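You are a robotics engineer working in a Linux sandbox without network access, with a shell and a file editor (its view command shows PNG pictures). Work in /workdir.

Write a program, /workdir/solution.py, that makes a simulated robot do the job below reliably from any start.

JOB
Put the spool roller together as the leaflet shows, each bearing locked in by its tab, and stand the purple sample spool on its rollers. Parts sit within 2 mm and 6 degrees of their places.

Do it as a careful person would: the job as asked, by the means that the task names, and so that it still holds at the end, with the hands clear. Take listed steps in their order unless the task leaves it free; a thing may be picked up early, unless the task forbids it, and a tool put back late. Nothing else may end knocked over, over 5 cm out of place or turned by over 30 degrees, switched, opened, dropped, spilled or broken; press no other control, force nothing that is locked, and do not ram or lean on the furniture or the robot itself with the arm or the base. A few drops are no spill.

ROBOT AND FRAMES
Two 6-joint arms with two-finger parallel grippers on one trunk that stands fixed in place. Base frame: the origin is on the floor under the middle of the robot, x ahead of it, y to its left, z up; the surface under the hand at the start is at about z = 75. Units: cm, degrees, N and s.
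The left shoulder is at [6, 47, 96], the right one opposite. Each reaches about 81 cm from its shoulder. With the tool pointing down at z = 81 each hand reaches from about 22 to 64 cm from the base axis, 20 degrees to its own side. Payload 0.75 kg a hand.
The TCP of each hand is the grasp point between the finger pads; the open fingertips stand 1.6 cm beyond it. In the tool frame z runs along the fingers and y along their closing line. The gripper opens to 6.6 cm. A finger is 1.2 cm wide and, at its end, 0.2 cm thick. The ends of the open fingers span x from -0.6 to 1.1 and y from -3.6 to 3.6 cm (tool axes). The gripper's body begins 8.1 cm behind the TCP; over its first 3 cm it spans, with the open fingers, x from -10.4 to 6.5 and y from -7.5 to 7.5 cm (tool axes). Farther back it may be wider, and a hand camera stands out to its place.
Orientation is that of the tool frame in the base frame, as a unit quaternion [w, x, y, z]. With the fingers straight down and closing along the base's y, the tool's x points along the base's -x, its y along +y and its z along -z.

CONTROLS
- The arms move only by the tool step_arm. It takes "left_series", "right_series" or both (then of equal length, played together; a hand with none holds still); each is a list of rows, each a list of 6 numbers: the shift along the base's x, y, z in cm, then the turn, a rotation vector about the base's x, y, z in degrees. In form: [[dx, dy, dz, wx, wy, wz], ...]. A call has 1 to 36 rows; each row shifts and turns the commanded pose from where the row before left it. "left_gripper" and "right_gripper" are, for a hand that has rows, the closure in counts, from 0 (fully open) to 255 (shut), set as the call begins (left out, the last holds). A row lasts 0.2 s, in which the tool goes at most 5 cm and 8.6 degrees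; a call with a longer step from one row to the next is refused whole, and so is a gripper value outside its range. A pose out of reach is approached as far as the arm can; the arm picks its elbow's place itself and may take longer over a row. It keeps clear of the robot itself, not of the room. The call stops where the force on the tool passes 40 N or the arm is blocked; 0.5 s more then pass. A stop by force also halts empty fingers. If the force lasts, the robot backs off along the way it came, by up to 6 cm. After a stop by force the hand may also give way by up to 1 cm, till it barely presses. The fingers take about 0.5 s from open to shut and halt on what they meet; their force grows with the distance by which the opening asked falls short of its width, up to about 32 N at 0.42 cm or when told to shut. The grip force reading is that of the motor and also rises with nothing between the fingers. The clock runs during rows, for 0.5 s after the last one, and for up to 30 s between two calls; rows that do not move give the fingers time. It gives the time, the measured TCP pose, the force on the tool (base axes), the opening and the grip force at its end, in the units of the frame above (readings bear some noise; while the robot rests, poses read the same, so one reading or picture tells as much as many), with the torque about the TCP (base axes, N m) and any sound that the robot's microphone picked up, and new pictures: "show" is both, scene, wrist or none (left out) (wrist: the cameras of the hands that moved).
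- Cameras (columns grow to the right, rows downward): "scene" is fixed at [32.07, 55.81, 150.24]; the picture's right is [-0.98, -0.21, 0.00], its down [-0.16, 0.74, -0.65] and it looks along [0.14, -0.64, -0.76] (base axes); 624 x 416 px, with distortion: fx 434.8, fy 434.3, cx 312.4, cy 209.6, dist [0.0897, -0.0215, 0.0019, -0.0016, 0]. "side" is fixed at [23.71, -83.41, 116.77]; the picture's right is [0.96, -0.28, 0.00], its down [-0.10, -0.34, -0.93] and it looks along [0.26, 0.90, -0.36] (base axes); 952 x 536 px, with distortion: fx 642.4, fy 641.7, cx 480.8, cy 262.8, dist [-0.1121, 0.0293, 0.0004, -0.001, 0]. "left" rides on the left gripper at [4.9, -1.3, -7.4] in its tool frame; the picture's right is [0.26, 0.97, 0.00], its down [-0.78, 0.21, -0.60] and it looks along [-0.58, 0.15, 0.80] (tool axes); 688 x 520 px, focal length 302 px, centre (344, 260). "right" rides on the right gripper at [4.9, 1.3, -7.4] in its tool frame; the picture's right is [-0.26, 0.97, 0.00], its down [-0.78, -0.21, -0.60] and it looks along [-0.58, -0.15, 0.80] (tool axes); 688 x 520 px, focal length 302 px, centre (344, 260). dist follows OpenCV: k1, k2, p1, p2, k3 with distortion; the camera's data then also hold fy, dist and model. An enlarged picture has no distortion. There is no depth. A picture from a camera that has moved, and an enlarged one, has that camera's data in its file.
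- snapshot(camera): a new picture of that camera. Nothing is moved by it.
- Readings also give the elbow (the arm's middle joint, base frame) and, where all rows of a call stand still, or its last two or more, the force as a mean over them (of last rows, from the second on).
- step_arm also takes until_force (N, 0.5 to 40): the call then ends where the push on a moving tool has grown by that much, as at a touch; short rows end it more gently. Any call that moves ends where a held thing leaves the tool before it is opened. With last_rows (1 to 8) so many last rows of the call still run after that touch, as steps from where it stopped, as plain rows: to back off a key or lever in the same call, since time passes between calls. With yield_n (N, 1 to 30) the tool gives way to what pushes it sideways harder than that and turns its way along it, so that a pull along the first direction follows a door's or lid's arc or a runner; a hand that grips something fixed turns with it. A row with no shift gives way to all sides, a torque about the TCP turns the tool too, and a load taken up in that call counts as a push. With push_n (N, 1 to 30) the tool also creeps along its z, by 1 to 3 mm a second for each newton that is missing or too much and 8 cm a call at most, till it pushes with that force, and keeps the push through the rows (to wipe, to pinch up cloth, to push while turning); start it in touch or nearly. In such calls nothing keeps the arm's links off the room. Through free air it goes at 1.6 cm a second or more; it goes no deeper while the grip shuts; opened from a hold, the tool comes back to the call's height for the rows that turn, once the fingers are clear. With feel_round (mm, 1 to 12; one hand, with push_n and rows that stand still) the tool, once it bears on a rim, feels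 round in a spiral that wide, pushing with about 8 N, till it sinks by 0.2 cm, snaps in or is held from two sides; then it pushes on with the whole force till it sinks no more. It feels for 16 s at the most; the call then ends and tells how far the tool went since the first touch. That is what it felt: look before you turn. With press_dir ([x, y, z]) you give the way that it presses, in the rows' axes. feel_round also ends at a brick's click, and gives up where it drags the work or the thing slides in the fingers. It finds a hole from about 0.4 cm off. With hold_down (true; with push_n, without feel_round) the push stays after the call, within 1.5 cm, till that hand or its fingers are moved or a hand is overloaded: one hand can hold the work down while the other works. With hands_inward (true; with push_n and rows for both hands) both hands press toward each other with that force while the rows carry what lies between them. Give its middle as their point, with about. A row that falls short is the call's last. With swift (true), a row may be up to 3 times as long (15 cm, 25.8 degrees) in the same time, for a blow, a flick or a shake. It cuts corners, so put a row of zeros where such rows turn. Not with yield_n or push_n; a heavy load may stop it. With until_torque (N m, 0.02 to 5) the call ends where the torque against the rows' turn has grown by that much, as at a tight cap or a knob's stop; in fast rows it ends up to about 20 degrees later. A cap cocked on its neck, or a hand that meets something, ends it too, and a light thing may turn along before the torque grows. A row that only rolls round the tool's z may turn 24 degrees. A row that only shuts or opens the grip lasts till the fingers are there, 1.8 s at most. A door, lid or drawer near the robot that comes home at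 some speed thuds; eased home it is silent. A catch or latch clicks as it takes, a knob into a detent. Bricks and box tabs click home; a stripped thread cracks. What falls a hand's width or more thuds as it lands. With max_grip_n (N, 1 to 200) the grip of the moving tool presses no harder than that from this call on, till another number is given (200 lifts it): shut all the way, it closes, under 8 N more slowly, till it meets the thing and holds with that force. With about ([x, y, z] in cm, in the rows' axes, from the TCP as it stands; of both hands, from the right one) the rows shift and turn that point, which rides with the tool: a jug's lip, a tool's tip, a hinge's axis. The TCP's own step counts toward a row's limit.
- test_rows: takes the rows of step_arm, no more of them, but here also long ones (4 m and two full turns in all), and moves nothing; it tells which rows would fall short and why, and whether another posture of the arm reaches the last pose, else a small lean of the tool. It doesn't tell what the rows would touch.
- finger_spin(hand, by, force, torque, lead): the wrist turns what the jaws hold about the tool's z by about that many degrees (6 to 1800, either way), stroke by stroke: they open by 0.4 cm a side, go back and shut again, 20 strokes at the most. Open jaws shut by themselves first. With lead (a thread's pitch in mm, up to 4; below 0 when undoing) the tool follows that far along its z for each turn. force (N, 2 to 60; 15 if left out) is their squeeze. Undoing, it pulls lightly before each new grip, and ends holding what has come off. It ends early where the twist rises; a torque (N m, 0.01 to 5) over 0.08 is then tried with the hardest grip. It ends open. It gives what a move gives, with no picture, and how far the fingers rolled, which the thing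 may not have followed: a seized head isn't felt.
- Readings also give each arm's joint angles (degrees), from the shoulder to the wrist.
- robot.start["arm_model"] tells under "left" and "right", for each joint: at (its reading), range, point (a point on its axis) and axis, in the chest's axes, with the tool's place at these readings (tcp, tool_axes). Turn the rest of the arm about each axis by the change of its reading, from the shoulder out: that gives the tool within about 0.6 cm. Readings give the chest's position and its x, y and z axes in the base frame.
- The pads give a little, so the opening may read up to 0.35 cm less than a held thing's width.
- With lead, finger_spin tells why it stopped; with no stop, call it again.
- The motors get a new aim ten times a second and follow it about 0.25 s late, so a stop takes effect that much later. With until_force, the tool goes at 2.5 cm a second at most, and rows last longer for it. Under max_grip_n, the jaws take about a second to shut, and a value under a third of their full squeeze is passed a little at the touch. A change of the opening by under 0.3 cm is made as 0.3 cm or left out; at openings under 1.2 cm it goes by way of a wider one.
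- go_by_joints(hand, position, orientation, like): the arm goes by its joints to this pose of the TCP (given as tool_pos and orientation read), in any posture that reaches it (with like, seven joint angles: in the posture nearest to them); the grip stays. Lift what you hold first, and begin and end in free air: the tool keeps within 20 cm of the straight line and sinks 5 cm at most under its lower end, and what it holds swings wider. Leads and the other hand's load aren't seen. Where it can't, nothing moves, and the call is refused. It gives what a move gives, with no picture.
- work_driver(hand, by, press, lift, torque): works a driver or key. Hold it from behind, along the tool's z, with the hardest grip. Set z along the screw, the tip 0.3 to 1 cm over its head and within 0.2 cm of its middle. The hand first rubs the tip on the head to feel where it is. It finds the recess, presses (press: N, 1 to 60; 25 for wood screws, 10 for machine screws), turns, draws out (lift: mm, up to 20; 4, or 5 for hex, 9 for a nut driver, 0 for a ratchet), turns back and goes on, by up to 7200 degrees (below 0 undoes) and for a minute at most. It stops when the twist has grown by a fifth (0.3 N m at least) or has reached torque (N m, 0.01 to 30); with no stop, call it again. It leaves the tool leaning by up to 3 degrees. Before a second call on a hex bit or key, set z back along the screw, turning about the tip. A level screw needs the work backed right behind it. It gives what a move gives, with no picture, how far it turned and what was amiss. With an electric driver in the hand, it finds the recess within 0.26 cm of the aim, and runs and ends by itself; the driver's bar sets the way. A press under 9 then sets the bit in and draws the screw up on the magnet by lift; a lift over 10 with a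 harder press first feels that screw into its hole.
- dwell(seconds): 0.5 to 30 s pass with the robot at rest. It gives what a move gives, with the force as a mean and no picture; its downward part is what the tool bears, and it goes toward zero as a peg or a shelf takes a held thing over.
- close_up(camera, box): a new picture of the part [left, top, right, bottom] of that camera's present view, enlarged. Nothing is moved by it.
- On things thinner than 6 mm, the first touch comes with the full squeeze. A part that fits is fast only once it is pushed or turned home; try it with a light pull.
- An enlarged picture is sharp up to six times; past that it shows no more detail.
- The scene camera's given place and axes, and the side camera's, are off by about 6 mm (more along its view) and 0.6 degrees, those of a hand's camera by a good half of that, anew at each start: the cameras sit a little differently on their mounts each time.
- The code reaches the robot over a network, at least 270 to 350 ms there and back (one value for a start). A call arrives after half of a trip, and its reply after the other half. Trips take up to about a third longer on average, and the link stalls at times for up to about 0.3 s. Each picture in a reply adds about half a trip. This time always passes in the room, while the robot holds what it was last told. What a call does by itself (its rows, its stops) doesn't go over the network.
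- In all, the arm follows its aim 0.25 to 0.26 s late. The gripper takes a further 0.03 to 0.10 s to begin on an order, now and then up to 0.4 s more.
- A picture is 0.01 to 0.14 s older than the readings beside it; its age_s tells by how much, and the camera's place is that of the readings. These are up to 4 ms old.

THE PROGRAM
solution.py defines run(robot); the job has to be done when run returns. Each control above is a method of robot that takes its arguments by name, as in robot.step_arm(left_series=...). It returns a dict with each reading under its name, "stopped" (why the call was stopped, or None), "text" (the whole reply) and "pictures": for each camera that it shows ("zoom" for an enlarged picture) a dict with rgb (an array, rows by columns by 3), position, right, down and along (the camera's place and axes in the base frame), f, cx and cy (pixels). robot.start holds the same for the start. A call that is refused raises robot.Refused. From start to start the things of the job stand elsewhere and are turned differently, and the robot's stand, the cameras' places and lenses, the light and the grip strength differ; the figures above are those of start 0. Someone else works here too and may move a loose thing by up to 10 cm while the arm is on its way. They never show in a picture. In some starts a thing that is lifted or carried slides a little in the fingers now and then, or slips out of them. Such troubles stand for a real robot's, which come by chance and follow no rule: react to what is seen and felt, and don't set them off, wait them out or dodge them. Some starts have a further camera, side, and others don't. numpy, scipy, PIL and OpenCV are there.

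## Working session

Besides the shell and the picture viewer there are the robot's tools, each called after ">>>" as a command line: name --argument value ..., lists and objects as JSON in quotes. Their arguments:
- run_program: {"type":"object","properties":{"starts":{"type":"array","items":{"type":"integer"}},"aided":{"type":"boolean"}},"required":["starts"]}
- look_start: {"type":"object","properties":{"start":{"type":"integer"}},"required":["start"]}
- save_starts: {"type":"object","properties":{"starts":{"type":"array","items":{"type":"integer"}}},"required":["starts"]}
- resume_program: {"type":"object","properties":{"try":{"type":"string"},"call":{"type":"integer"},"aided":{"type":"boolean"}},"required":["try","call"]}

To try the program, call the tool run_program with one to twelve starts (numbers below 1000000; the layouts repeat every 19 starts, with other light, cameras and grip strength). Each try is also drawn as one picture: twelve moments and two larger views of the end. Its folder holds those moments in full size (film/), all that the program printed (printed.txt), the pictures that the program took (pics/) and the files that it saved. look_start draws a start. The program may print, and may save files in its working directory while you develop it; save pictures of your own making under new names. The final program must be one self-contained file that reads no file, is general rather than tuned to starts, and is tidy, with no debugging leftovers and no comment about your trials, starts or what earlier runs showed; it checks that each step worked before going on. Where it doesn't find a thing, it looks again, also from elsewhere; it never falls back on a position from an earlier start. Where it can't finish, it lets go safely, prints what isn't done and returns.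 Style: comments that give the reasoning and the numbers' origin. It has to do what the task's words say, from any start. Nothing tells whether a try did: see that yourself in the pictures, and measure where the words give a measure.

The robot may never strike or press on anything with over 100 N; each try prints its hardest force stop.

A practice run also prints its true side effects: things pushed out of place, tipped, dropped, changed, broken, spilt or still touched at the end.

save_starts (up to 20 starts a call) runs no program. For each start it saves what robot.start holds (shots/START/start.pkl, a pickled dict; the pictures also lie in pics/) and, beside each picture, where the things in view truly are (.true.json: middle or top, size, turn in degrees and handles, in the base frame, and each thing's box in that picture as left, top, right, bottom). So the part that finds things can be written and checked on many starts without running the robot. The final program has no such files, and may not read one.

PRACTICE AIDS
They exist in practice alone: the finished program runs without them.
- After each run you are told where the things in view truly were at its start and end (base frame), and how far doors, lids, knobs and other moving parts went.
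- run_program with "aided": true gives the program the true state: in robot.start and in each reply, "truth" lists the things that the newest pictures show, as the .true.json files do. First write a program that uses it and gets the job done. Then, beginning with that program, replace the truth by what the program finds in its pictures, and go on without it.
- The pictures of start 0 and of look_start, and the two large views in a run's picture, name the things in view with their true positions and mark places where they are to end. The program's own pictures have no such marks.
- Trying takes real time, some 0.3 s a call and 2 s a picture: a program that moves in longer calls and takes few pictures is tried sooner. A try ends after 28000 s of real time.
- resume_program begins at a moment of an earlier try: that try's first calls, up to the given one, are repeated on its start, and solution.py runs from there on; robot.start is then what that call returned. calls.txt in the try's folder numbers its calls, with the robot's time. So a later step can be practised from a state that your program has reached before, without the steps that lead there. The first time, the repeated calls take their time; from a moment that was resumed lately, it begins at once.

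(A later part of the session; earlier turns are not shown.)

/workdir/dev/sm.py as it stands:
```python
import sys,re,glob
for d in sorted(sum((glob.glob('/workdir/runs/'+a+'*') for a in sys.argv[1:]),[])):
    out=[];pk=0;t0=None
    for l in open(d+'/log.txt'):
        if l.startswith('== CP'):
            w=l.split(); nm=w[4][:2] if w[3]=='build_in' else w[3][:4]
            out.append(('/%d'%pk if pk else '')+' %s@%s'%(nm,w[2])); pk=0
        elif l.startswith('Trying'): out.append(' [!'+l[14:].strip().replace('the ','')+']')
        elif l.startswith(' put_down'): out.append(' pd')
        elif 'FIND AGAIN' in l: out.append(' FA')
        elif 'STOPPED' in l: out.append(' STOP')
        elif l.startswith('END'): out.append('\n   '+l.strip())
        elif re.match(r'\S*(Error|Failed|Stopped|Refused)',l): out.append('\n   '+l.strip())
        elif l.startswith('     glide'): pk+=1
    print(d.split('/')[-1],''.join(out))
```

```bash
cd /workdir/runs; python3 ../dev/sm.py 058 2>/dev/null | cut -c1-200 | head -50 || true; sed 's/  */ /g; s/\[ /[/g' 058_start250/log.txt | cut -c1-170 | awk '/build_in guide/{f=1} f' | grep -v -E '^ (glide|lean|push) ' | awk '/recognise.* no /{n++; next} /^ scan/{m++; next} {if(n||m) print "  ..",n,"no",m,"scans"; n=0; m=0; print}' | head -90
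```

```text
058_start249  get_@0 plac@103 pd fr@127/4 fr@159/3 ro@194/5 ro@233/6 be@270/1 be@299/2 push@331 be@371/1 be@402/1 push@436 ta@495/5 ta@534/5 ta@575/4 ta@620 pd/5 gu@687/3 sp@717/9 None@753 None@753
   END t 1629 cpu 152 calls 754 pics 189 built 15
058_start250  get_@0 plac@97 fr@97 STOP [!stopped in row 8 (left hand): held thing left tool; commanded pose is now measured one] [!frame does not sit right] fr@123/3 fr@164/5 ro@200/6 ro@235/6 be@267
   END t 2008 cpu 181 calls 881 pics 215 built 13
058_start251  get_@0 plac@103 pd fr@128/3 fr@163/3 ro@196/6 ro@224/7 be@257/1 be@287/1 push@312 be@355/1 be@385/1 push@415 ta@463/5 ta@505/5 ta@543/5 ta@590 pd/5 gu@649/5 sp@682/5 None@714 None@714
   END t 1564 cpu 153 calls 716 pics 187 built 15
058_start252  get_@0 plac@98 pd fr@121/3 fr@154/3 ro@186/6 ro@218/6 be@253/2 be@291/1 push@320 be@357/1 be@387/2 push@419 ta@471/5 ta@508/5 ta@546/5 ta@590/5 gu@637/3 sp@669/5 None@699 None@699
   END t 1509 cpu 152 calls 700 pics 179 built 15
058_start253  get_@0 plac@104 pd pd STOP [!stopped in row 29 (right hand): held thing left tool; commanded pose is now measured one] FA plac@149 pd fr@176/3 fr@211/3 ro@243/6 ro@276/5 be@308/3 be@346/
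   END t 1915 cpu 179 calls 893 pics 212 built 15
058_start254  get_@0 plac@97 pd pd fr@146 [!frame does not sit right]/12 fr@210/3 fr@244/4 ro@281/5 ro@318/5 be@356/1 be@380/1 push@410 be@451/1 be@480/1 push@510 ta@560/5 ta@597/5 ta@633/5 ta@671 [!f
   END t 1880 cpu 173 calls 835 pics 205 built 15
058_start255  get_@0 plac@110 FA pd fr@142 STOP [!stopped in row 9 (right hand): held thing left tool; commanded pose is now measured one] FA fr@161/3 fr@193/3 ro@227/6 ro@262/6 be@295/2 be@326/2 push
   END t 1755 cpu 162 calls 796 pics 198 built 15
058_start256  get_@0 plac@97 fr@97/3 fr@127/3 ro@162/6 ro@188/6 be@219/1 be@250/1 push@282 be@323/2 be@354/1 push@379 ta@440/5 ta@477/5 ta@515/5 ta@556/5 gu@596/3 sp@634/7 None@672 None@672
   END t 1433 cpu 149 calls 673 pics 178 built 15
058_start257  get_@0 plac@104 pd fr@127 [!frame does not go down]/4 fr@160/4 fr@181/3 ro@215/6 ro@245/5 be@278/1 be@303/1 push@333 be@376/1 be@401/1 push@430 ta@483/5 ta@521/5 ta@556/5 ta@597/5 gu@637
   END t 1542 cpu 151 calls 704 pics 185 built 15
058_start258  get_@0 plac@99 pd fr@126/3 fr@160/4 ro@195/6 ro@228/6 be@264/1 be@290/2 push@330 be@376/2 be@405/2 push@440 push@497 ta@532/5 ta@574/5 ta@614/5 ta@654/5 gu@697/15 sp@765 [!spool does not
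   END t 1814 cpu 174 calls 856 pics 211 built 15
058_start259  get_@0 plac@121 pd fr@147/3 fr@180/5 ro@216/6 ro@247/6 be@281/1 be@312/1 push@340 be@380/2 be@412 pd/3 push@475 ta@533/5 ta@576/5 ta@619/5 ta@662/5 gu@708/3 sp@740 STOP [!stopped in row 
   END t 2935 cpu 216 calls 1249 pics 425 built 14
058_start260  get_@0 plac@105 pd fr@131/3 fr@159 [!frame does not go down]/3 fr@192/3 ro@212/6 ro@240/6 be@275/3 be@310/1 push@337 [!a bearing does not go home] push@387 be@420/1 be@449/1 push@477 ta@
   END t 1754 cpu 162 calls 807 pics 204 built 15
== CP 765 build_in guide t 1754 cpu 165 pics 191
 look guide True [31.57 29.44 78.6 ] [0.07 -0.41 0.9 -0.46 -0.31 1.4 ] sp 0.00 sh 0.64 vw 1.00 col 0.93 p141_look_guide
 take 768 left guide cost 1.5 w 1.00 gap 1.90 lean 1 [31.57 29.44 78.6 ]
 last look 0.93 p142_lastlook
 shut 0.93
 took gap 0.93 miss [0. 0.01 -0.09 0.16 -0. 0. ]
 hold 780 True [-0.22 0.06 0.29 -2.58 -4.5 -0.25] raw [-0.2 0.05 0.25 -2.65 -4.56 -0.18] lean 0 sp 0.00 sh 0.72 vw 0.65 col 0.81 p143_hold
 assembly 782 left True [0.04 -0.09 -0.01 0.09 0.25 0.16] z 75.00 whole 0.73 sp 0.39 sh 0.77 vw 0.28 col 0.76 p144_asm
 straight_in 783
 press 787 [-0.03 -0.19 0.81 -0.59 -0.11 0.04] F [-0.2 -0.5 4. ]
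 press 791 [-0.07 -0.07 0.65 -0.1 -0.13 -0.11] F [0.2 -1.6 2.3]
 hold 793 True [-0.05 -0.03 0.01 0.44 -0.24 -0.97] raw [-0.06 -0.03 0.03 0.45 -0.22 -0.99] lean 5 sp 0.00 sh 0.78 vw 0.65 col 0.85 p145_hold
 assembly 795 left True [-0.09 0.22 -0. -0.04 0.05 -0.06] z 75.00 whole 0.76 sp 0.39 sh 0.70 vw 0.28 col 0.90 p146_asm
 press 800 [0.19 -0.29 1.59 -1.02 -0.35 -0.02] F [0.9 -2.7 8.1]
 press 804 [0.12 -0.3 1.55 -1.36 -0.49 -0.04] F [2.8 -4.1 7.1]
 press 808 [0.05 -0.36 1.5 -1.04 -0.5 -0.02] F [0.3 -0.9 7.4]
 press 812 [0.18 -0.53 1.47 -1.2 -0.5 -0.02] F [0. -0.8 5.3]
 hold 814 False [-2.29 0.16 -0.38 -1.38 -32.28 1.28] raw [-0.1 -0.1 -0.11 1.43 0.31 -0.64] lean 5 (np.float64(0.87), np.float64(1.03)) sp 0.00 sh 0.57 vw 0.62 col 0.52 p1
Trying again: the guide has slid
 recover 814 [(0.93, array([33.07, 5.9 , -1.93, 1.68, 4.06, 7.52]))]
== CP 815 build_in guide t 1859 cpu 172 pics 199
Trying again: the guide sits badly in the fingers
 recover 815 [(0.93, array([33.01, 5.92, -4.95, 1.7 , 3.97, 7.43]))]
== CP 816 build_in guide t 1861 cpu 172 pics 199
Trying again: the guide sits badly in the fingers
 recover 816 [(0.93, array([32.94, 5.85, -7.95, 1.75, 3.8 , 7.36]))]
 put_down 816 guide [31.58 -22.01 75.4 ]
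 hold 818 True [-0.09 0.06 0.21 -0.24 0.39 -0.15] raw [-0.13 0.07 0.29 -0.22 0.56 -0.14] lean 37 sp 0.00 sh 0.87 vw 0.59 col 1.00 p148_hold
 look guide True [37.63 24.92 77.78] [0.03 1.62 0.27 17.2 -0.65 0.6 ] sp 0.00 sh 0.88 vw 0.62 col 1.00 p149_look_guide
== CP 826 build_in guide t 1882 cpu 174 pics 201
 look guide True [37.61 23.09 77.7 ] [-0.05 -2.49 -0.18 -16.64 0.64 1.26] sp 0.08 sh 0.82 vw 0.67 col 1.00 p150_look_guide
 take 829 left guide cost 2.2 w 1.00 gap 1.90 lean 15 [37.61 23.09 77.7 ]
 last look 0.78 p151_lastlook
 shut 0.00
Trying again: the fingers shut to the wrong width for the guide
 recover 836 [(1.9, array([-0. , 0.01, 0.15, -0.15, 0.09, -0.14]))]
== CP 837 build_in guide t 1905 cpu 175 pics 204
 take_aim 837 left q [41.53 26.46 97.68 -9.38 68.74 141.16] slack [0.26 -0.58 -0.46 0.02 0.17 -0.34] sag [-0.09 0.2 -0.47 -0.08 0.14 -0.09]
 look guide True [37.71 23.79 77.7 ] [0.11 0.7 0. -0.01 -0.24 -0.94] sp 0.09 sh 0.84 vw 0.74 col 1.00 p152_look_guide
 take 841 left guide cost 2.2 w 1.00 gap 1.90 lean 15 [37.71 23.79 77.7 ]
 last look 0.90 p153_lastlook
 shut 0.00
Trying again: the fingers shut to the wrong width for the guide
 recover 849 [(1.9, array([0.14, -0.1 , -0.11, 0.3 , 0.19, -0.02]))]
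== CP 850 build_in guide t 1928 cpu 177 pics 207
 look guide True [38.02 24.08 77.83] [-0.16 0.28 0.18 -0.27 11.91 1.2 ] sp 0.08 sh 0.78 vw 1.00 col 1.00 p154_look_guide
 look guide True [38.18 23.36 78.1 ] [0.08 -0.59 0.3 3.19 2.13 -0.66] sp 0.08 sh 0.88 vw 1.00 col 1.00 p155_look_guide
 take 858 left guide cost 1.9 w 1.00 gap 1.90 lean 14 [38.18 23.36 78.1 ]
 last look 0.95 p156_lastlook
 shut 0.00
Trying again: the fingers shut to the wrong width for the guide
 recover 868 [(1.9, array([0.08, 0.03, -0.03, 0.22, -0.05, -0.04]))]
== CP 869 build_in guide t 1982 cpu 179 pics 212
 look guide True [38.38 23.79 78.51] [0.13 0.47 0.43 1.16 1.64 -0.11] sp 0.08 sh 0.87 vw 1.00 col 1.00 p157_look_guide
 take 872 left guide cost 2.3 w 1.00 gap 1.90 lean 19 [38.38 23.79 78.51]
 last look 0.95 p158_lastlook
 shut 0.00
Trying again: the fingers shut to the wrong width for the guide
Traceback (most recent call last):
 File "solution.py", line 2804, in finish
 try: f()
 ~^^
 File "solution.py", line 2660, in work
 self.recover(in_a_row)
 ~~~~~~~~~~~~^^^^^^^^^^
 File "solution.py", line 2759, in g
 if before: before(self,*a,**k)
 ~~~~~~^^^^^^^^^^^^^
 File "solution.py", line 2811, in _abort
 if NF[0]>0 and (NF[0]>9 or n>6 or b.robot.t>4300): raise KeyboardInterrupt('dev abort')
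 ^^^^^^^^^^^^^^^^^^^^^^^^^^^^^^^^^^^^
KeyboardInterrupt: dev abort

== CP 879 build_in guide t 1999 cpu 181 pics 215
 recover 879 [(1.9, array([0.07, 0.16, 0.23, -0.28, 0.22, -0.01]))]
undone {'guide': 1, 'spool': 1}
END t 2008 cpu 181 calls 881 pics 215 built 13
```

```bash
cd /workdir/runs; sed 's/  */ /g; s/\[ /[/g' 058_start259/log.txt | cut -c1-170 | awk '/build_in spool/{f=1} f' | awk '/recognise.* no /{n++; next} /^ scan/{m++; next} {if(n||m) print "  ..",n,"no",m,"scans"; n=0; m=0; print}' | head -70
```

```text
== CP 740 build_in spool t 1624 cpu 166 pics 194
 look spool True [32.85 -45.87 81.99] [-0.18 0.04 -0. 0.01 -0. 0.15] sp 0.00 sh 0.93 vw 0.91 col 0.73 p139_look_spool
 take 744 right spool cost 1.0 w 5.00 gap 6.60 lean 0 [32.85 -45.87 81.99]
 last look 0.80 p140_lastlook
 shut 4.98
 took gap 4.98 miss [-0. 0. -0.14 0. 0.21 0. ]
 STOPPED 752 stopped in row 5 (right hand): the held thing left the tool; the commanded pose is now the measured one
 take_aim 752 right q [0.92 -13.98 121. 1.82 74.68 0.87] slack [44.18 30.76 -38.77 -0.15 8.11 -109.44] sag [-0.03 -0.25 0.13 -0.08 -0.09 0.54]
Trying again: stopped in row 5 (right hand): the held thing left the tool; the commanded pose is now the measured one
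 recover 753 [(0.0, array([-0.26, -0.01, -9.63, 0.21, -0.14, -1.78]))]
 FIND AGAIN spool [33.15 -45.9 82. ]
  .. 0 no 28 scans
Trying again: a spool is not to be found
 recover 813 [(6.58, array([-15.84, -8.57, -8.29, -31.5 , 0.32, 175.37]))]
== CP 813 build_in spool t 1798 cpu 172 pics 225
  .. 0 no 40 scans
Trying again: not to be found: spool
 recover 899 [(6.58, array([6.53, 9.55, -14.97, -0.06, -0.26, -2.19]))]
== CP 899 build_in spool t 2019 cpu 180 pics 265
 take_aim 899 right q [26.08 -23.52 119.05 1.78 86.28 25.59] slack [0.17 -0.6 0.41 0.21 0.16 0.4 ] sag [-0. -0.21 0.57 0.04 -0.24 0.4 ]
  .. 0 no 40 scans
Trying again: not to be found: spool
 recover 987 [(6.58, array([6.46, 9.62, -15.12, -0.51, -0.24, -1.95]))]
== CP 987 build_in spool t 2248 cpu 189 pics 305
  .. 0 no 40 scans
Trying again: not to be found: spool
 recover 1074 [(6.58, array([6.65, 9.51, -15.13, -0.07, -0.37, -1.95]))]
== CP 1074 build_in spool t 2474 cpu 198 pics 345
  .. 0 no 40 scans
Trying again: not to be found: spool
 recover 1161 [(6.58, array([6.64, 9.54, -14.92, -0.29, -0.25, -1.85]))]
== CP 1161 build_in spool t 2701 cpu 207 pics 385
  .. 0 no 40 scans
Trying again: not to be found: spool
Traceback (most recent call last):
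 File "solution.py", line 2804, in finish
 try: f()
 ~^^
 File "solution.py", line 2660, in work
 self.recover(in_a_row)
 ~~~~~~~~~~~~^^^^^^^^^^
 File "solution.py", line 2759, in g
 if before: before(self,*a,**k)
 ~~~~~~^^^^^^^^^^^^^
 File "solution.py", line 2811, in _abort
 if NF[0]>0 and (NF[0]>9 or n>6 or b.robot.t>4300): raise KeyboardInterrupt('dev abort')
 ^^^^^^^^^^^^^^^^^^^^^^^^^^^^^^^^^^^^
KeyboardInterrupt: dev abort

== CP 1248 build_in spool t 2928 cpu 216 pics 425
 recover 1248 [(6.58, array([6.44, 9.57, -15.1 , -0.41, -0.59, -1.84]))]
undone {'spool': 1}
END t 2935 cpu 216 calls 1249 pics 425 built 14
```

```bash
cd /workdir/dev; ls; wc -l src/*; cp -r src src_bak16; ls /workdir | head -50
```

```text
a1.py
a2.py
a3.py
astcmp.py
base.py
base_fit.pkl
bearing_fit.pkl
build.sh
cal.pkl
chaos.py
chaos2.py
cmp.py
cp.py
dbg.py
dev.py
e.py
e1.py
e10.py
e11.py
e12.py
e13.py
e14.py
e15.py
e16.py
e17.py
e18.py
e19.py
e2.py
e20.py
e21.py
e22.py
e23.py
e24.py
e25.py
e26.py
e27.py
e28.py
e29.py
e3.py
e4.py
e5.py
e6.py
e7.py
e8.py
e9.py
ed.py
f1.py
f2.py
fn.sh
frame_fit.pkl
full.py
geo.py
guide_fit.pkl
h1.py
h2.py
holds.pkl
ld.py
lib.py
lib_before.py
lint.py
log.txt
m_fing.py
m_frame.py
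m_rest.py
mc.py
mc_bearing.pkl
mc_frame.pkl
mc_guide.pkl
mc_roller.pkl
mc_spool.pkl
mc_tab.pkl
mkhold.py
mont.py
off.py
olddev.py
quiet.py
rawof.py
roller_fit.pkl
shape.py
sm.py
solution_048.py
solution_050.py
spool_fit.pkl
src
src_bak1
src_bak10
src_bak11
src_bak12
src_bak13
src_bak13b
src_bak14
src_bak15
src_bak2
src_bak3
src_bak4
src_bak5
src_bak6
src_bak7
src_bak8
src_bak9
t1.py
t10.py
t11.py
t12.py
t13.py
t14.py
t2.py
t20.py
t21.py
t22.py
t23.py
t24.py
t25.py
t3.py
t4.py
t5.py
t6.py
t7.py
t8.py
t9.py
tab_fit.pkl
thold.py
truth.pkl
tsits.py
tsits2.py
tsits3.py
vh.py
x.py
   122 src/10_geo.py
   381 src/20_shapes.py
   280 src/30_arm.py
   309 src/40_vision.py
   172 src/50_kinds.py
    67 src/60_calib.py
   318 src/70_cell.py
   217 src/80_plan.py
   226 src/85_hands.py
   604 src/90_job.py
  2696 total
dev
pics
runs
shots
solution.py
start0
t.py
```

```bash
cd /workdir/dev; cat src/70_cell*
```

```text
# ------------------------------------------------------------------------------ Looking and finding

class Failed(Exception):
    """A step did not work."""


class Bench:
    """Both arms and what is known of the things on the bench: moving, looking and finding."""

    def __init__(self, robot):
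        self.robot = robot
        self.arms = self.left, self.right = Arm(robot, 'left'), Arm(robot, 'right')
        self.things, self.trays, self.walls = [], [], [(TRUNK, np.eye(4))]

    def all(self, kind):
        return [thing for thing in self.things if thing.kind is kind]

    def other(self, arm):
        return self.right if arm is self.left else self.left

    def bodies(self, *without):
        """All obstacles as (shape, pose), but for these things and those in the hands."""
        skip = [*without] + [arm.held for arm in self.arms]
        fixtures = [(shape, tray @ T) for tray, members in zip(self.trays, FIXTURES) for shape, T in members]
        return [(t.shape, t.T) for t in self.things if t not in skip] + fixtures + self.walls

    def floor(self, point, kind):
        """The height of what lies under such a part at a point: the base, a tray, or else the bench."""
        if kind is not BASE and any(np.abs(carry(inv(base.T), point)[:2]).max() < 6.5 for base in self.all(BASE)):
            return TABLE + BASE_TOP
        inside = [np.abs(carry(inv(tray), point)[:2] - (0, TRAY_Y)) < (10, 16.5) for tray in self.trays]
        return TRAY_FLOOR if not self.trays or np.all(inside, axis=1).any() else TABLE

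    def front(self):
        """The trays' near edge; the bench ends 2 cm before it."""
        return min([tray[0, 3] for tray in self.trays] or [23]) - 10.2

    def travel(self, arm, goal, alone=True):
        """Go up, across by the joints and down to goal, no higher than clearance needs; an empty hand opens."""
        other = self.other(arm)
        # Hands that are 45 cm apart can't meet with their bodies or forearms.
        if alone and norm(other.tool[:2, 3] - goal[:2, 3]) < 45:
            self.park(other)
        start, others = arm.tool, self.bodies() + other.body(other.tool, other.gap)
        gap, ways = arm.gap if arm.held else OPEN, []
        for height in min(start[2, 3], goal[2, 3]) + np.array([0, 2, 4, 7, 10, 14, 19, 25]):
            high_start, high_goal = (shifted(T, UP * max(0, height - T[2, 3])) for T in (start, goal))
            a, b = arm.joints_for(high_start), arm.joints_for(high_goal)
            n = math.ceil(max(np.abs(b - a).max() / 8, norm(high_goal[:3, 3] - high_start[:3, 3]) / 2, 1))
            path = arm.line(high_start) if high_start[2, 3] > start[2, 3] else []
            path += [a + (b - a) * (i + 1) / n for i in range(n)]
            path += arm.line(goal, high_goal) if high_goal[2, 3] > goal[2, 3] else []
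            short = 0.0
            for T in map(arm.tool_at, path):
                # The arm trails its aim by a good centimetre at speed; near the ends it is slow.
                wanted = min(1.5, 0.3 * norm(T[:3, 3] - start[:3, 3]), 0.3 * norm(T[:3, 3] - goal[:3, 3]))
                short += wanted - clearance(arm.body(T, gap), others, wanted) if wanted > 0.1 else 0
            ways.append((short, path))
            if short < 0.01:
                break
        path = min(ways, key=lambda way: way[0])[1]
        # A row may be 5 cm long; a load goes more gently.
        arm.follow(path, 3.0 if arm.held else 4.0, rest=3, gap=None if arm.held else OPEN)

    def park(self, arm):
        """Take a hand to its own side, high over the bench and clear of all that the other one does."""
        goal = pose(DOWN, (27, 36 * arm.side, 103))
        if norm(arm.tool[:3, 3] - goal[:3, 3]) > 3:
            self.travel(arm, goal, alone=False)

    def view(self, arm, target, way, distance):
        """Bring the camera to about that way and distance from target; gives False if the arm can't."""
        # The target is to show 6 cm beyond the TCP, where the fingers hide nothing.
        eye = arm.mount[:3, 3]
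        line = unit(np.array([PAD_X, 0, 6.0]) - eye)
        poses = []
        for yaw, pitch, roll in itertools.product(range(-180, 180, 20), range(-30, 51, 10), (-25, 0, 25)):
            R = rot((0, 0, yaw)) @ rot((0, -pitch, 0)) @ rot((roll, 0, 0)) @ DOWN
            T = pose(R, target - R @ (eye + line * distance))
            off = angle(-R @ line, way)
            if off < 35 and T[2, 3] > TABLE + 10:
                poses.append((off + 0.1 * abs(roll) + 0.04 * np.abs(arm.joints_for(T) - arm.q).max(), T))
        others = self.bodies()
        for _, T in sorted(poses, key=lambda p: p[0]):
            if arm.room(T) > 2 and clearance(arm.body(T, OPEN), others, 3) >= 3:
                self.travel(arm, T)
                return True
        return False

    def blockers(self, arm, picture, *without):
        """What may hide a thing from this arm's camera."""
        other = self.other(arm)
        return picture.fingers + self.bodies(*without) + other.body(other.tool, other.gap)

    def rested(self, kind, picture, fit, others):
        """A pose seen, made exact by the floor that the part rests on, unless it leans on something."""
        T, info, share = fit
        middle = carry(T, kind.shape.centre)
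        resting = kind.settled(T, self.floor(middle, kind))
        fused, misfit = fuse(resting, spread([2, 2, 0.07, 1, 1, 20]), T, info)
        if misfit < 4:
            return fused
        # Distance is what a picture tells worst: try the pose on the floor that lies on the same sight line.
        low = carry(resting, kind.shape.centre)
        resting = shifted(resting, picture.on_level(picture.project(middle), low[2]) - low)
        fitted, _, fitting = picture.fit(kind.shape, resting, spread([0.3, 0.3, 0.003, 0.1, 0.1, 5]), others, 6, kind)
        as_good = (fitting > share - 0.08 and picture.shows(kind, fitted, fitting, others, 0.35)
                   and not kind.overlaps(fitted, others))
        if as_good or (middle[2] < low[2] - 0.5 and share < 0.85):
            return fitted
        # It leans, then; but it does not reach under its floor.
        foot = min(carry(T, kind.shape.points), key=lambda point: point[2])
        sunk = max(0, self.floor(foot, kind) - foot[2])
        return shifted(T, picture.on_level(picture.project(middle), middle[2] + sunk) - middle)

    def look(self, arm, thing, reach, picture=None):
        """Find a loose thing again within reach of where it was, from where the arm is."""
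        kind = thing.kind
        picture = picture or arm.picture(thing.centre, kind.shape.radius + 0.3 + reach)
        others = self.blockers(arm, picture, thing)
        guesses = [about(thing.centre, (0, 0, yaw)) @ T for yaw in (0, -10, 10)
                   for T in (thing.T, kind.settled(thing.T, self.floor(thing.centre, kind)))]
        T, _, share = fit = picture.match(kind, guesses, reach, others)
        if not picture.shows(kind, T, share, others, 0.35):
            return False
        thing.T = self.rested(kind, picture, fit, others)
        if kind is BASE and picture.right_way_round(T, others) < 0:
            thing.T = thing.T @ FLIPS[1]
        return True

    def look_round(self, arm, thing):
        """Find a thing again, and its tray and neighbours, which the fingers have to pass."""
        picture = arm.picture(thing.centre, thing.shape.radius + 4)
        for i, (tray, members) in enumerate(zip(self.trays, FIXTURES)):
            # The trays are loose, and slip by up to 4 mm when a frame is drawn out of its holder.
            if norm(carry(tray, (0, TRAY_Y, 0)) - thing.centre) < 15:
                holders = joined(TAB, [member for member in members if member[0] is not TRAY])
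                others = picture.fingers + [(t.shape, t.T) for t in self.things]
                T, info, share = picture.match(holders, [tray], 0.8, others, 1)
                if share > 0.6:
                    self.trays[i] = level(fuse(tray, spread([0.4, 0.4, 0.05, 0.3, 0.3, 1]), T, info)[0], TRAY_FLOOR)
        for near in self.things:
            gap = norm(near.centre - thing.centre) - thing.shape.radius - near.shape.radius
            if near is not thing and near.seat is None and gap < 2:
                self.look(arm, near, 0.8, picture)
        return self.look(arm, thing, 1.2)

    def vantage(self, arm, T, shape, U, enough, *without):
        """T, or a pose beside it, from which the camera sees enough of a shape at U past fingers and load."""
        other, gap, seen = self.other(arm), arm.gap if arm.held else OPEN, []
        others = self.bodies() + other.body(other.tool, other.gap)
        for by in [(0, 0, 0)] + [(*p, r / 3) for r in (3, 6, 9) for p in polygon(0, r, 8)]:
            V = shifted(T, by)
            if not seen or (arm.room(V) > 0 and clearance(arm.body(V, gap), others, 0.7) >= 0.7):
                hiding = arm.fingers(V, gap) + arm.load(V) + self.bodies(*without)
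                seen.append((View(V @ arm.mount).in_view(shape, U, hiding), V))
                if seen[-1][0] > enough:
                    break
        return max(seen, key=lambda s: s[0])[1]

    def recognise(self, arm, kind, poses, reach):
        """Take an enlarged picture of a likely place, and note the part if it is there."""
        picture = arm.picture(carry(poses[0], kind.shape.centre), kind.shape.radius + reach)
        others = self.blockers(arm, picture)
        T, _, share = fit = picture.match(kind, poses, reach, others)
        if kind is BASE and share > 0.6:
            # The base is all but square, and a search can't tell its sides apart.
            T = picture.best_fit(kind, [T, T @ pose((0, 0, 90))], [LOOSE], others)[0]
            votes = picture.right_way_round(T, others)
            if not votes:
                return None
            T, _, share = fit = picture.best_fit(kind, [T @ FLIPS[votes < 0]], [LOOSE], others)
        if not picture.shows(kind, T, share, others, {BEARING: 0.55, SPOOL: 0.45}.get(kind, 0.65)):
            return None
        # The floor of the room can pass for a seal or a frame, but its colour does not end at the outline.
        spill = picture.spill(kind, T, others)
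        if kind is FRAME and spill > 0.2 and share < 0.85:
            return None
        if kind is BEARING and spill > (0.28 if picture.steely(T, others) else 0.1):
            return None
        T = self.rested(kind, picture, fit, others) if self.trays else T
        # A part that lines up with a known one of its kind is that one, seen again.
        beyond = 2 * carry(T, kind.inside) - picture.camera[:3, 3]
        if (picture.hidden(beyond, [(t.shape, t.T) for t in self.all(kind)]).mean() > 0.35
                or kind.overlaps(T, [(t.shape, t.T) for t in self.things])):
            return None
        self.things.append(Thing(kind, T))
        return self.things[-1]

    def scan(self, arm, target, kinds, radius, leaning):
        """Look for the missing parts of these kinds in a picture round target; with leaning, also for such as lean."""
        picture = arm.picture(target, radius)
        hands = self.blockers(arm, picture, *self.things)
        for kind in self.missing(kinds):
            # The trays are found by the frames, which stand upright in their holders till they are taken.
            rests = kind.rests + kind.leanings * leaning if self.trays else kind.rests[:1]
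            # The spool's colour may show at its rim alone; all others have theirs near the middle.
            reach = kind.shape.radius * (1 if kind is SPOOL else 0.6) + 0.4
            for pixel in picture.candidates(kind):
                floor = self.floor(picture.on_level(pixel, TABLE + BASE_TOP + kind.height / 2), kind)
                middle = picture.on_level(pixel, floor + kind.height / 2)
                # What leans on the assembly may show in front of it.
                known = [(t.shape, t.T) for t in self.things if not leaning or t.kind is kind or t.seat is None]
                # The floor of the room, in front of the bench, is reddish too.
                if (not self.missing([kind]) or (middle[0] < self.front() - 2 and kind is not SPOOL)
                        or norm((middle - target)[:2]) > radius or picture.hidden(middle[None], known + hands)[0]):
                    continue
                others = self.blockers(arm, picture)
                T, _, share = picture.match(kind, picture.sighted(kind, middle, floor, rests), reach, others)
                # A hint is enough here, as the enlarged picture decides.
                if (share > 0.55 and picture.in_view(kind.shape, T, others) > 0.3
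                        and picture.coloured(kind, T, others) > (0.1 if kind.painted else 0.45)):
                    poses = picture.sighted(kind, carry(T, kind.shape.centre), floor, rests)
                    self.recognise(arm, kind, [T] + poses, 0.3 * kind.shape.radius + 0.5)

    def missing(self, kinds=PARTS):
        """Those of the kinds of which fewer parts are known than the leaflet lists."""
        return [kind for kind in kinds if len(self.all(kind)) < PARTS[kind]]

    def hunt(self, kinds, targets, radius=13, distance=30, rounds=4):
        """Look at these places, from a new side in each round, till no part of these kinds is missing."""
        for turn, target in itertools.product(range(rounds), targets):
            if not self.missing(kinds):
                break
            for arm in sorted(self.arms, key=lambda arm: (bool(arm.held), norm(target - arm.shoulder))):
                if self.view(arm, target, arm.sight(target, (-45, 135, 10, 80)[turn], 25), distance):
                    self.scan(arm, target, kinds, radius, leaning=turn > 0)
                    break
        return not self.missing(kinds)

    def find_again(self, thing):
        """Hunt for a thing that is not where it was: there first, then in wider and wider rings."""
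        self.things.remove(thing)
        middle, known = np.r_[thing.centre[:2], TABLE + 1], list(self.things)
        # A picture covers 13 cm round its target, and someone may have moved the thing by 10.
        for radius, count, rounds in ((0, 1, 4), (9, 4, 2), (20, 8, 2)):
            targets = [np.maximum(middle + np.r_[p, 0], (self.front() + 4, -99, 0)) for p in polygon(0, radius, count)]
            if self.hunt([thing.kind], targets, rounds=rounds):
                found = min((t for t in self.things if t not in known), key=lambda t: norm(t.centre - middle))
                thing.T = found.T
                self.things[self.things.index(found)] = thing
                return
        raise Failed(f'a {thing.kind.name} is not to be found')

    def calibrate(self):
        """Find the two frames, and from many views of them what each arm's readings are off by."""
        # Together these wide views cover all of the bench that the hands reach.
        places = ((42, 14), (42, -18), (50, 0), (34, 0), (42, 28), (42, -32))
        if not self.hunt([FRAME], [np.array([x, y, TABLE + 3.0]) for x, y in places], radius=22, distance=40):
            raise Failed('the two side frames are not to be found')
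        frames = sorted(self.all(FRAME), key=lambda frame: -frame.centre[1])
        calibration, marks = Calibration(self.arms), {}
        # Views are (turn, tilt, distance). Eight with the hand turned and tilted in all ways fix an
        # arm's errors; two of the other arm's frame then put both arms into the same world.
        own = ((0, 30, 24), (50, 20, 19), (100, 40, 26), (75, 5, 22),
               (30, 50, 24), (-20, 10, 30), (-70, 25, 22), (-120, 10, 20))
        across = ((0, 35, 36), (-30, 40, 40))
        for arm, frame, views in ((self.left, frames[0], own), (self.right, frames[1], own),
                                  (self.right, frames[0], across), (self.left, frames[1], across)):
            good = 0
            for turn, tilt, distance in views * 2:
                if good == len(views):
                    break
                if not self.view(arm, frame.centre, arm.sight(frame.centre, -turn, tilt), distance):
                    continue
                # Till two views are in, the hand's error of up to 6 degrees puts the frame 3 cm off.
                reach = 3.5 if good < 2 else 1.2
                picture = arm.picture(frame.centre, 5.3 + reach)
                turned = [about(frame.centre, (0, 0, yaw)) @ frame.T for yaw in (-10, -5, 0, 5, 10)]
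                T, _, share = picture.match(FRAME, turned, reach, picture.fingers, 3)
                T, info, share = picture.fit(FRAME.shape, T, spread([1, 1, 1, 4, 4, 4]),
                                             picture.fingers + [(FRAME_HOLDER, T)], 5)
                if share < SURE:
                    before = frame.centre
                    self.find_again(frame)
                    # A frame that someone has moved is a new mark.
                    if norm(frame.centre - before) > (4 if good < 2 else 1):
                        marks.pop(frame, None)
                    continue
                if frame not in marks:
                    marks[frame] = calibration.add_mark(FRAME.settled(T, TRAY_FLOOR))
                calibration.add_view(arm, marks[frame], picture.camera, T, info, spread([0.015] * 3 + [0.08] * 3))
                calibration.solve()
                for thing, mark in marks.items():
                    thing.T = calibration.marks[mark][0]
                good += 1
                if views is own and good in (6, 8):
                    self.view_fingers(arm, calibration, 3.0 if good == 6 else OPEN)
            if good < len(views) // 2:
                raise Failed(f'the {arm.name} camera has too few good views of a frame')
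        self.trays = [level(frame.T, TRAY_FLOOR) for frame in frames]
        self.walls.append((CLUTTER, pose(at=(max(tray[0, 3] for tray in self.trays), 0, 0))))

    def view_fingers(self, arm, calibration, gap):
        """The fingertips in the picture tell where the camera sits on the hand."""
        if gap < OPEN:
            arm.grip(gap)
        picture = arm.picture(carry(arm.tool, (0.3, 0, 0.6)), max(2.4, 0.375 * gap + 1))
        T, info, share = picture.fit(fingertips_shape(arm.gap), arm.tool, spread([0.15] * 3 + [0.4] * 3), reach=12)
        if share > 0.8:
            # So small a shape tells its place well, but hardly its turn.
            calibration.add_view(arm, None, picture.camera, T, info, spread([0.01, 0.01, 0.03, 0.4, 0.4, 0.4]))
            calibration.solve()

    def survey(self):
        """Find all parts that are missing: on the trays, and the base between them."""
        between = (self.trays[0][:3, 3] + self.trays[1][:3, 3]) / 2
        # Two pictures cover a tray. Only what is still missing then is sought from other sides, and farther off.
        for tray in self.trays[::-1]:
            self.hunt(PARTS, [carry(tray, (0, y, 1)) for y in (21, 9)], rounds=1)
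        self.hunt([BASE], [between + (x, y, 1) for x, y in ((6, 0), (14, 0), (6, 7), (6, -7))], 18, 34)
        targets = [carry(tray, (0, y, 1)) for tray in self.trays[::-1] for y in (10, 22)]
        if not self.hunt(PARTS, targets):
            self.hunt(PARTS, [t + (x, 0, 0) for t in [between] + targets for x in (-9, 9)], rounds=2)
        if self.missing():
            raise Failed('not to be found: ' + ', '.join(kind.name for kind in self.missing()))
```

```bash
cd /workdir/dev; cat src/85_hands*
```

```text
# ----------------------------------------------------------------------------------------- Handling

class Hands(Bench):
    """Taking a part, carrying it and letting it go."""

    def loose(self, kind):
        return [thing for thing in self.all(kind) if thing.seat is None]

    def fetch(self, kind, goals):
        """Take a loose part of this kind so that it can be put at one of the goals; gives the arm."""
        for arm in self.arms:
            # An empty hand needs under 0.3 degrees; more means that the robot's aim has strayed from ours.
            if np.abs(arm.sag).max() > 0.45:
                arm.take_aim()
                arm.sag = np.zeros(6)
        # A round may go to a drag, a shove, a relay, or a part that is no longer where it was.
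        for _ in range(8):
            if not self.loose(kind):
                self.survey()
            things = self.loose(kind)
            # One that lies where a part is to go would be in the way of the others.
            things = [thing for thing in things if any(norm(thing.centre - carry(T, kind.shape.centre))
                                                       < 2 * kind.shape.radius for T in goals)] or things
            plan, spot = best_plan(self, takes(self, things), goals), None
            if plan is None:
                plan, spot = relay_plan(self, things, goals)
            if plan is None and kind is BASE:
                self.drag(things[0], goals[0])
                continue
            if plan is None:
                # It may take two relays: the first lays it so that the second can stand it upright.
                plan, spot = relay_plan(self, things, [T for T in free_spots(self, things[0]) if T[2, 2] > 0.99])
            if plan is None:
                self.shove(things[0])
                continue
            plan = self.approach(plan, goals if spot is None else [spot])
            if plan:
                self.take(plan)
                if spot is None:
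                    return plan.arm
                self.put_down(plan.arm, [spot])
        raise Failed(f'the {kind.name} does not come to lie handily')

    def drag(self, base, goal):
        """Draw a base that no grasp reaches toward the goal, with the shut fingertips hooked into a slot."""
        arm, T, way = hook_plan(self, base, goal)
        self.travel(arm, back_off(T, HOVER))
        arm.move(shifted(T, 1.5 * UP), gap=0, rest=3)
        arm.glide(T)
        # The base slides at 3 N; as much again from above keeps the tips from riding out of the slot.
        play({arm: arm.pressing(shifted(T, DRAG * way), 3 * (way - UP), 15)})
        arm.press(np.zeros(3))
        arm.move(shifted(arm.tool, 4 * UP), speed=1)
        base.T = shifted(base.T, DRAG * way)
        self.find_again(base)

    def shove(self, thing):
        """Push a part that no grasp reaches, unless a new look shows that it lies otherwise than thought."""
        before = thing.T
        self.find_again(thing)
        if norm(thing.centre - carry(before, thing.shape.centre)) > 0.5:
            return
        arm, T, way = shove_plan(self, thing)
        thing.tried.append(T)
        self.travel(arm, back_off(T, HOVER))
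        arm.move(back_off(T, 1.5), gap=0, rest=3)
        arm.settle(back_off(T, 1.5))
        # In steps, and no farther once the hand lags by 5 mm, which is a push of some 5 N.
        for step in np.linspace(0, SHOVE, 5):
            arm.glide(shifted(T, step * way))
            if norm(carry(arm.tool, PAD) - carry(T, PAD) - step * way) > 0.5:
                break
        arm.move(back_off(shifted(arm.tool, -0.4 * way), 4), speed=1)
        self.find_again(thing)

    def approach(self, plan, goals):
        """Hover over the thing and look; gives the plan that suits what is seen there, or None."""
        arm, thing = plan.arm, plan.thing
        for _ in range(3):
            hover = back_off(thing.T @ plan.grasp.pose, HOVER)
            self.travel(arm, self.vantage(arm, hover, thing.shape, thing.T, 0.75, thing))
            if not self.look_round(arm, thing):
                before = thing.centre
                self.find_again(thing)
                if norm(thing.centre - before) > 0.6:
                    return None
            plan = best_plan(self, takes(self, [thing], [arm]), goals)
            # What is seen holds best for the posture that it was seen from, so a much turned hand looks anew.
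            if plan is None or norm(apart(thing.T @ plan.grasp.pose, arm.tool)[3:]) < 25:
                break
        return plan

    def take(self, plan):
        """Go in along the fingers, check that the part is still there, grip it and lift it clear."""
        _, arm, thing, grasp = plan
        T = thing.T @ grasp.pose
        thing.tried.append(T)
        if norm(arm.tool[:3, 3] - back_off(T, HOVER)[:3, 3]) > 2:
            self.travel(arm, back_off(T, HOVER))
        arm.grip(grasp.gap)
        arm.move(back_off(T, 2.2), speed=1.5)
        picture = arm.picture(thing.centre, thing.shape.radius + 0.8)
        others = self.blockers(arm, picture, thing)
        if (picture.coloured(thing.kind, thing.T, others, 1.0) < (0.1 if thing.kind.painted else 0.35)
                and picture.fit(thing.shape, thing.T, spread([0.1] * 3 + [1] * 3), others, 5)[2] < 0.8):
            raise Failed(f'the {thing.kind.name} is no longer there')
        for back in (1.0, 0):
            arm.move(back_off(T, back), speed=0.5, rest=1)
            arm.settle(back_off(T, back))
        # Three times the joints' scatter means that a finger stands on something.
        if norm(carry(arm.tool, PAD) - carry(T, PAD)) > 0.35:
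            raise Failed(f'the fingers do not get round the {thing.kind.name}')
        arm.grip(0)
        # The pads give by 0.8 mm on these hard parts; a wrong pair of faces is off by 3 mm or more.
        if abs(arm.gap + 0.08 - grasp.width) > 0.25:
            arm.grip(grasp.gap)
            raise Failed(f'the fingers shut to the wrong width for the {thing.kind.name}')
        # The pads centre and square the part; what is off along them stays.
        x, _, z, _, turn, _ = apart(inv(T) @ arm.tool, np.eye(4))
        arm.take_up(thing, grasp, inv(grasp.pose @ pose((0, turn, 0), (x, 0, z))))
        arm.move(shifted(arm.tool, 2.5 * UP), speed=0.6, learn=0.6)

    def see_hold(self, arm):
        """Measure how the part sits in the fingers; gives False if it has slid."""
        kind, shape = arm.held.kind, arm.held.shape
        picture = arm.picture(carry(arm.tool @ arm.hold, shape.centre), shape.radius + 0.8)
        T0, pads = arm.tool @ arm.hold, arm.tool @ pose(at=PAD)
        others = arm.fingers() + self.bodies()
        # A part can shift along the pads and turn about their closing line, and hardly else. The camera
        # looks along a tab and can't tell its turn or distance; those are known from when it was taken.
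        turning = np.array([2, 6, 2]) * (0.02 if kind is TAB else 1)

        def fit_from(turns, shifts):
            starts = [pads @ pose((0, turn, 0), (x, 0, z)) @ inv(pads) @ T0 for turn in turns for x, z in shifts]
            covs = [spread([give, 0.04, give, *turning], T0, pads) for give in (0.06, 0.2)]
            return picture.best_fit(kind, starts, covs, others)

        fit = fit_from([0], [(0, 0)] + [(-0.15, 0), (0.15, 0)] * (kind is TAB))
        # Between the fingers a part is in their shade, so fewer of its edges show than on a tray.
        if kind is not TAB and not picture.shows(kind, fit[0], fit[2] + 0.04, others, 0):
            slid = fit_from((0, -9, 9, -18, 18, -30, 30), ((0, 0), (-0.4, 0), (0.4, 0), (0, 0.5)))
            if picture.merit(kind, slid, others) > picture.merit(kind, fit, others) + 0.1:
                fit = slid
        T, info, share = fit
        least = 0.45 if kind is TAB or (kind is BEARING and picture.steely(T, others)) else 0.6
        if share < least or picture.coloured(kind, T, others, 1.0) < 0.3 * (not kind.painted):
            raise Failed(f'the {kind.name} does not show between the fingers')
        if kind is TAB:
            sight = np.r_[unit(pads[:3, 3] - picture.camera[:3, 3]), 0, 0, 0]
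            info = blurred(info, np.outer(sight, sight) + spread([0.03] * 6))
        # A part that slides goes down; for a tab that is felt later, on top of the frame.
        sinking = spread([0, 0, 0 if kind is TAB else 0.2, 0, 0, 0])
        fused, misfit = fuse(T0, spread([0.08, 0.04, 0.08, *turning * (1, 0.5, 1)], T0, pads) + sinking, T, info)
        arm.hold = inv(arm.tool) @ (fused if misfit < 4 or kind is TAB else T)
        # More than this calls for another pose of the hand.
        step = apart(arm.tool @ arm.hold, T0)
        return norm(step[:3]) < 0.5 and norm(step[3:]) < 8

    def bring(self, arm, goals, height):
        """Carry the held part to that height over the handiest of the goals; gives its index."""
        for _ in range(3):
            # With the part already in the hand, a stance that is barred by a hair is still worth a try.
            grasp = arm.grasp._replace(pose=inv(arm.hold))
            _, i, turn = best_stance(arm, goals, grasp, self.bodies(), 1.4 * BARRED)
            if i is None:
                raise Failed(f'the {arm.held.kind.name} sits badly in the fingers')
            arm.hold = arm.hold @ inv(turn)
            self.travel(arm, shifted(goals[i], height * UP) @ inv(arm.hold))
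            if self.see_hold(arm):
                return i
        raise Failed(f'the {arm.held.kind.name} keeps sliding')

    def let_go(self, arm):
        """Ease off, open as far as there is room, and draw back: the hand strays by up to 4 mm as it starts."""
        thing = arm.held
        # Easing off shifts the hand by a millimetre; a bearing or the spool is hardly pressed on, and would follow.
        if thing.kind not in (BEARING, SPOOL):
            arm.unload()
            arm.press(np.zeros(3))
        T, others = arm.tool, self.bodies()
        # Fingers that are in a frame's slots must not open against it, or it would hang on them.
        gaps = [gap for gap in arm.grasp.gap + np.array([0.6, 1.2])
                if gap <= OPEN and clearance(arm.fingers(T, gap), arm.load(T)) > 0] + [arm.grasp.gap]
        arm.grip(max(gaps, key=lambda gap: 0.1 * gap + min(0.3, clearance(arm.fingers(T, gap), others))))
        arm.put_off()
        if thing.kind is BEARING:
            # Straight up, so that a finger that brushes it does not draw it off its cradle.
            arm.move(shifted(T, 2 * UP), speed=0.5, rest=0)
        arm.move(back_off(T, HOVER), speed=1.2)
        arm.grip(OPEN)

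    def lower(self, arm, T):
        """Set the held part down, with the tool at T; it aims 2.5 mm lower, so that the part surely rests."""
        thing = arm.held
        arm.move(shifted(T, 0.7 * UP), speed=1)
        arm.settle(shifted(T, 0.7 * UP))
        arm.glide(shifted(T, -0.25 * UP))
        self.let_go(arm)
        # A bearing that stands edge on to the camera is not looked at till it is taken again.
        if View(arm.tool @ arm.mount).facing(thing.shape, thing.T) > 0.2 and not self.look(arm, thing, 1.2):
            self.find_again(thing)

    def put_down(self, arm, spots):
        """Put the held part at the handiest of these poses."""
        self.lower(arm, spots[self.bring(arm, spots, 2.5)] @ inv(arm.hold))

    def put_aside(self, arm):
        """Lay the held part at a free spot: in a way in which it rests, or else just as it hangs."""
        spots = free_spots(self, arm.held)
        try:
            return self.put_down(arm, spots)
        except Failed:
            if not arm.held:
                raise
        others = self.bodies()
        turns = [arm.tool[:3, :3]] + [rot(yaw * UP) @ DOWN for yaw in range(0, 360, 45)]
        for spot, R in itertools.product(spots, turns):
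            low = min(carry(U, shape.skin)[:, 2].min() for shape, U in arm.fingers(pose(R)) + arm.load(pose(R)))
            middle, floor = carry(spot, arm.held.shape.centre), carry(spot, arm.held.shape.skin)[:, 2].min()
            T = pose(R, np.r_[(middle - carry(pose(R) @ arm.hold, arm.held.shape.centre))[:2], floor - low])
            if arm.room(T) > 0 and clearance(arm.body(shifted(T, 0.5 * UP), arm.grasp.gap), others, 0.4) >= 0.4:
                self.travel(arm, shifted(T, 2.5 * UP))
                return self.lower(arm, T)
        raise Failed(f'there is no room to lay the {arm.held.kind.name} down')
```

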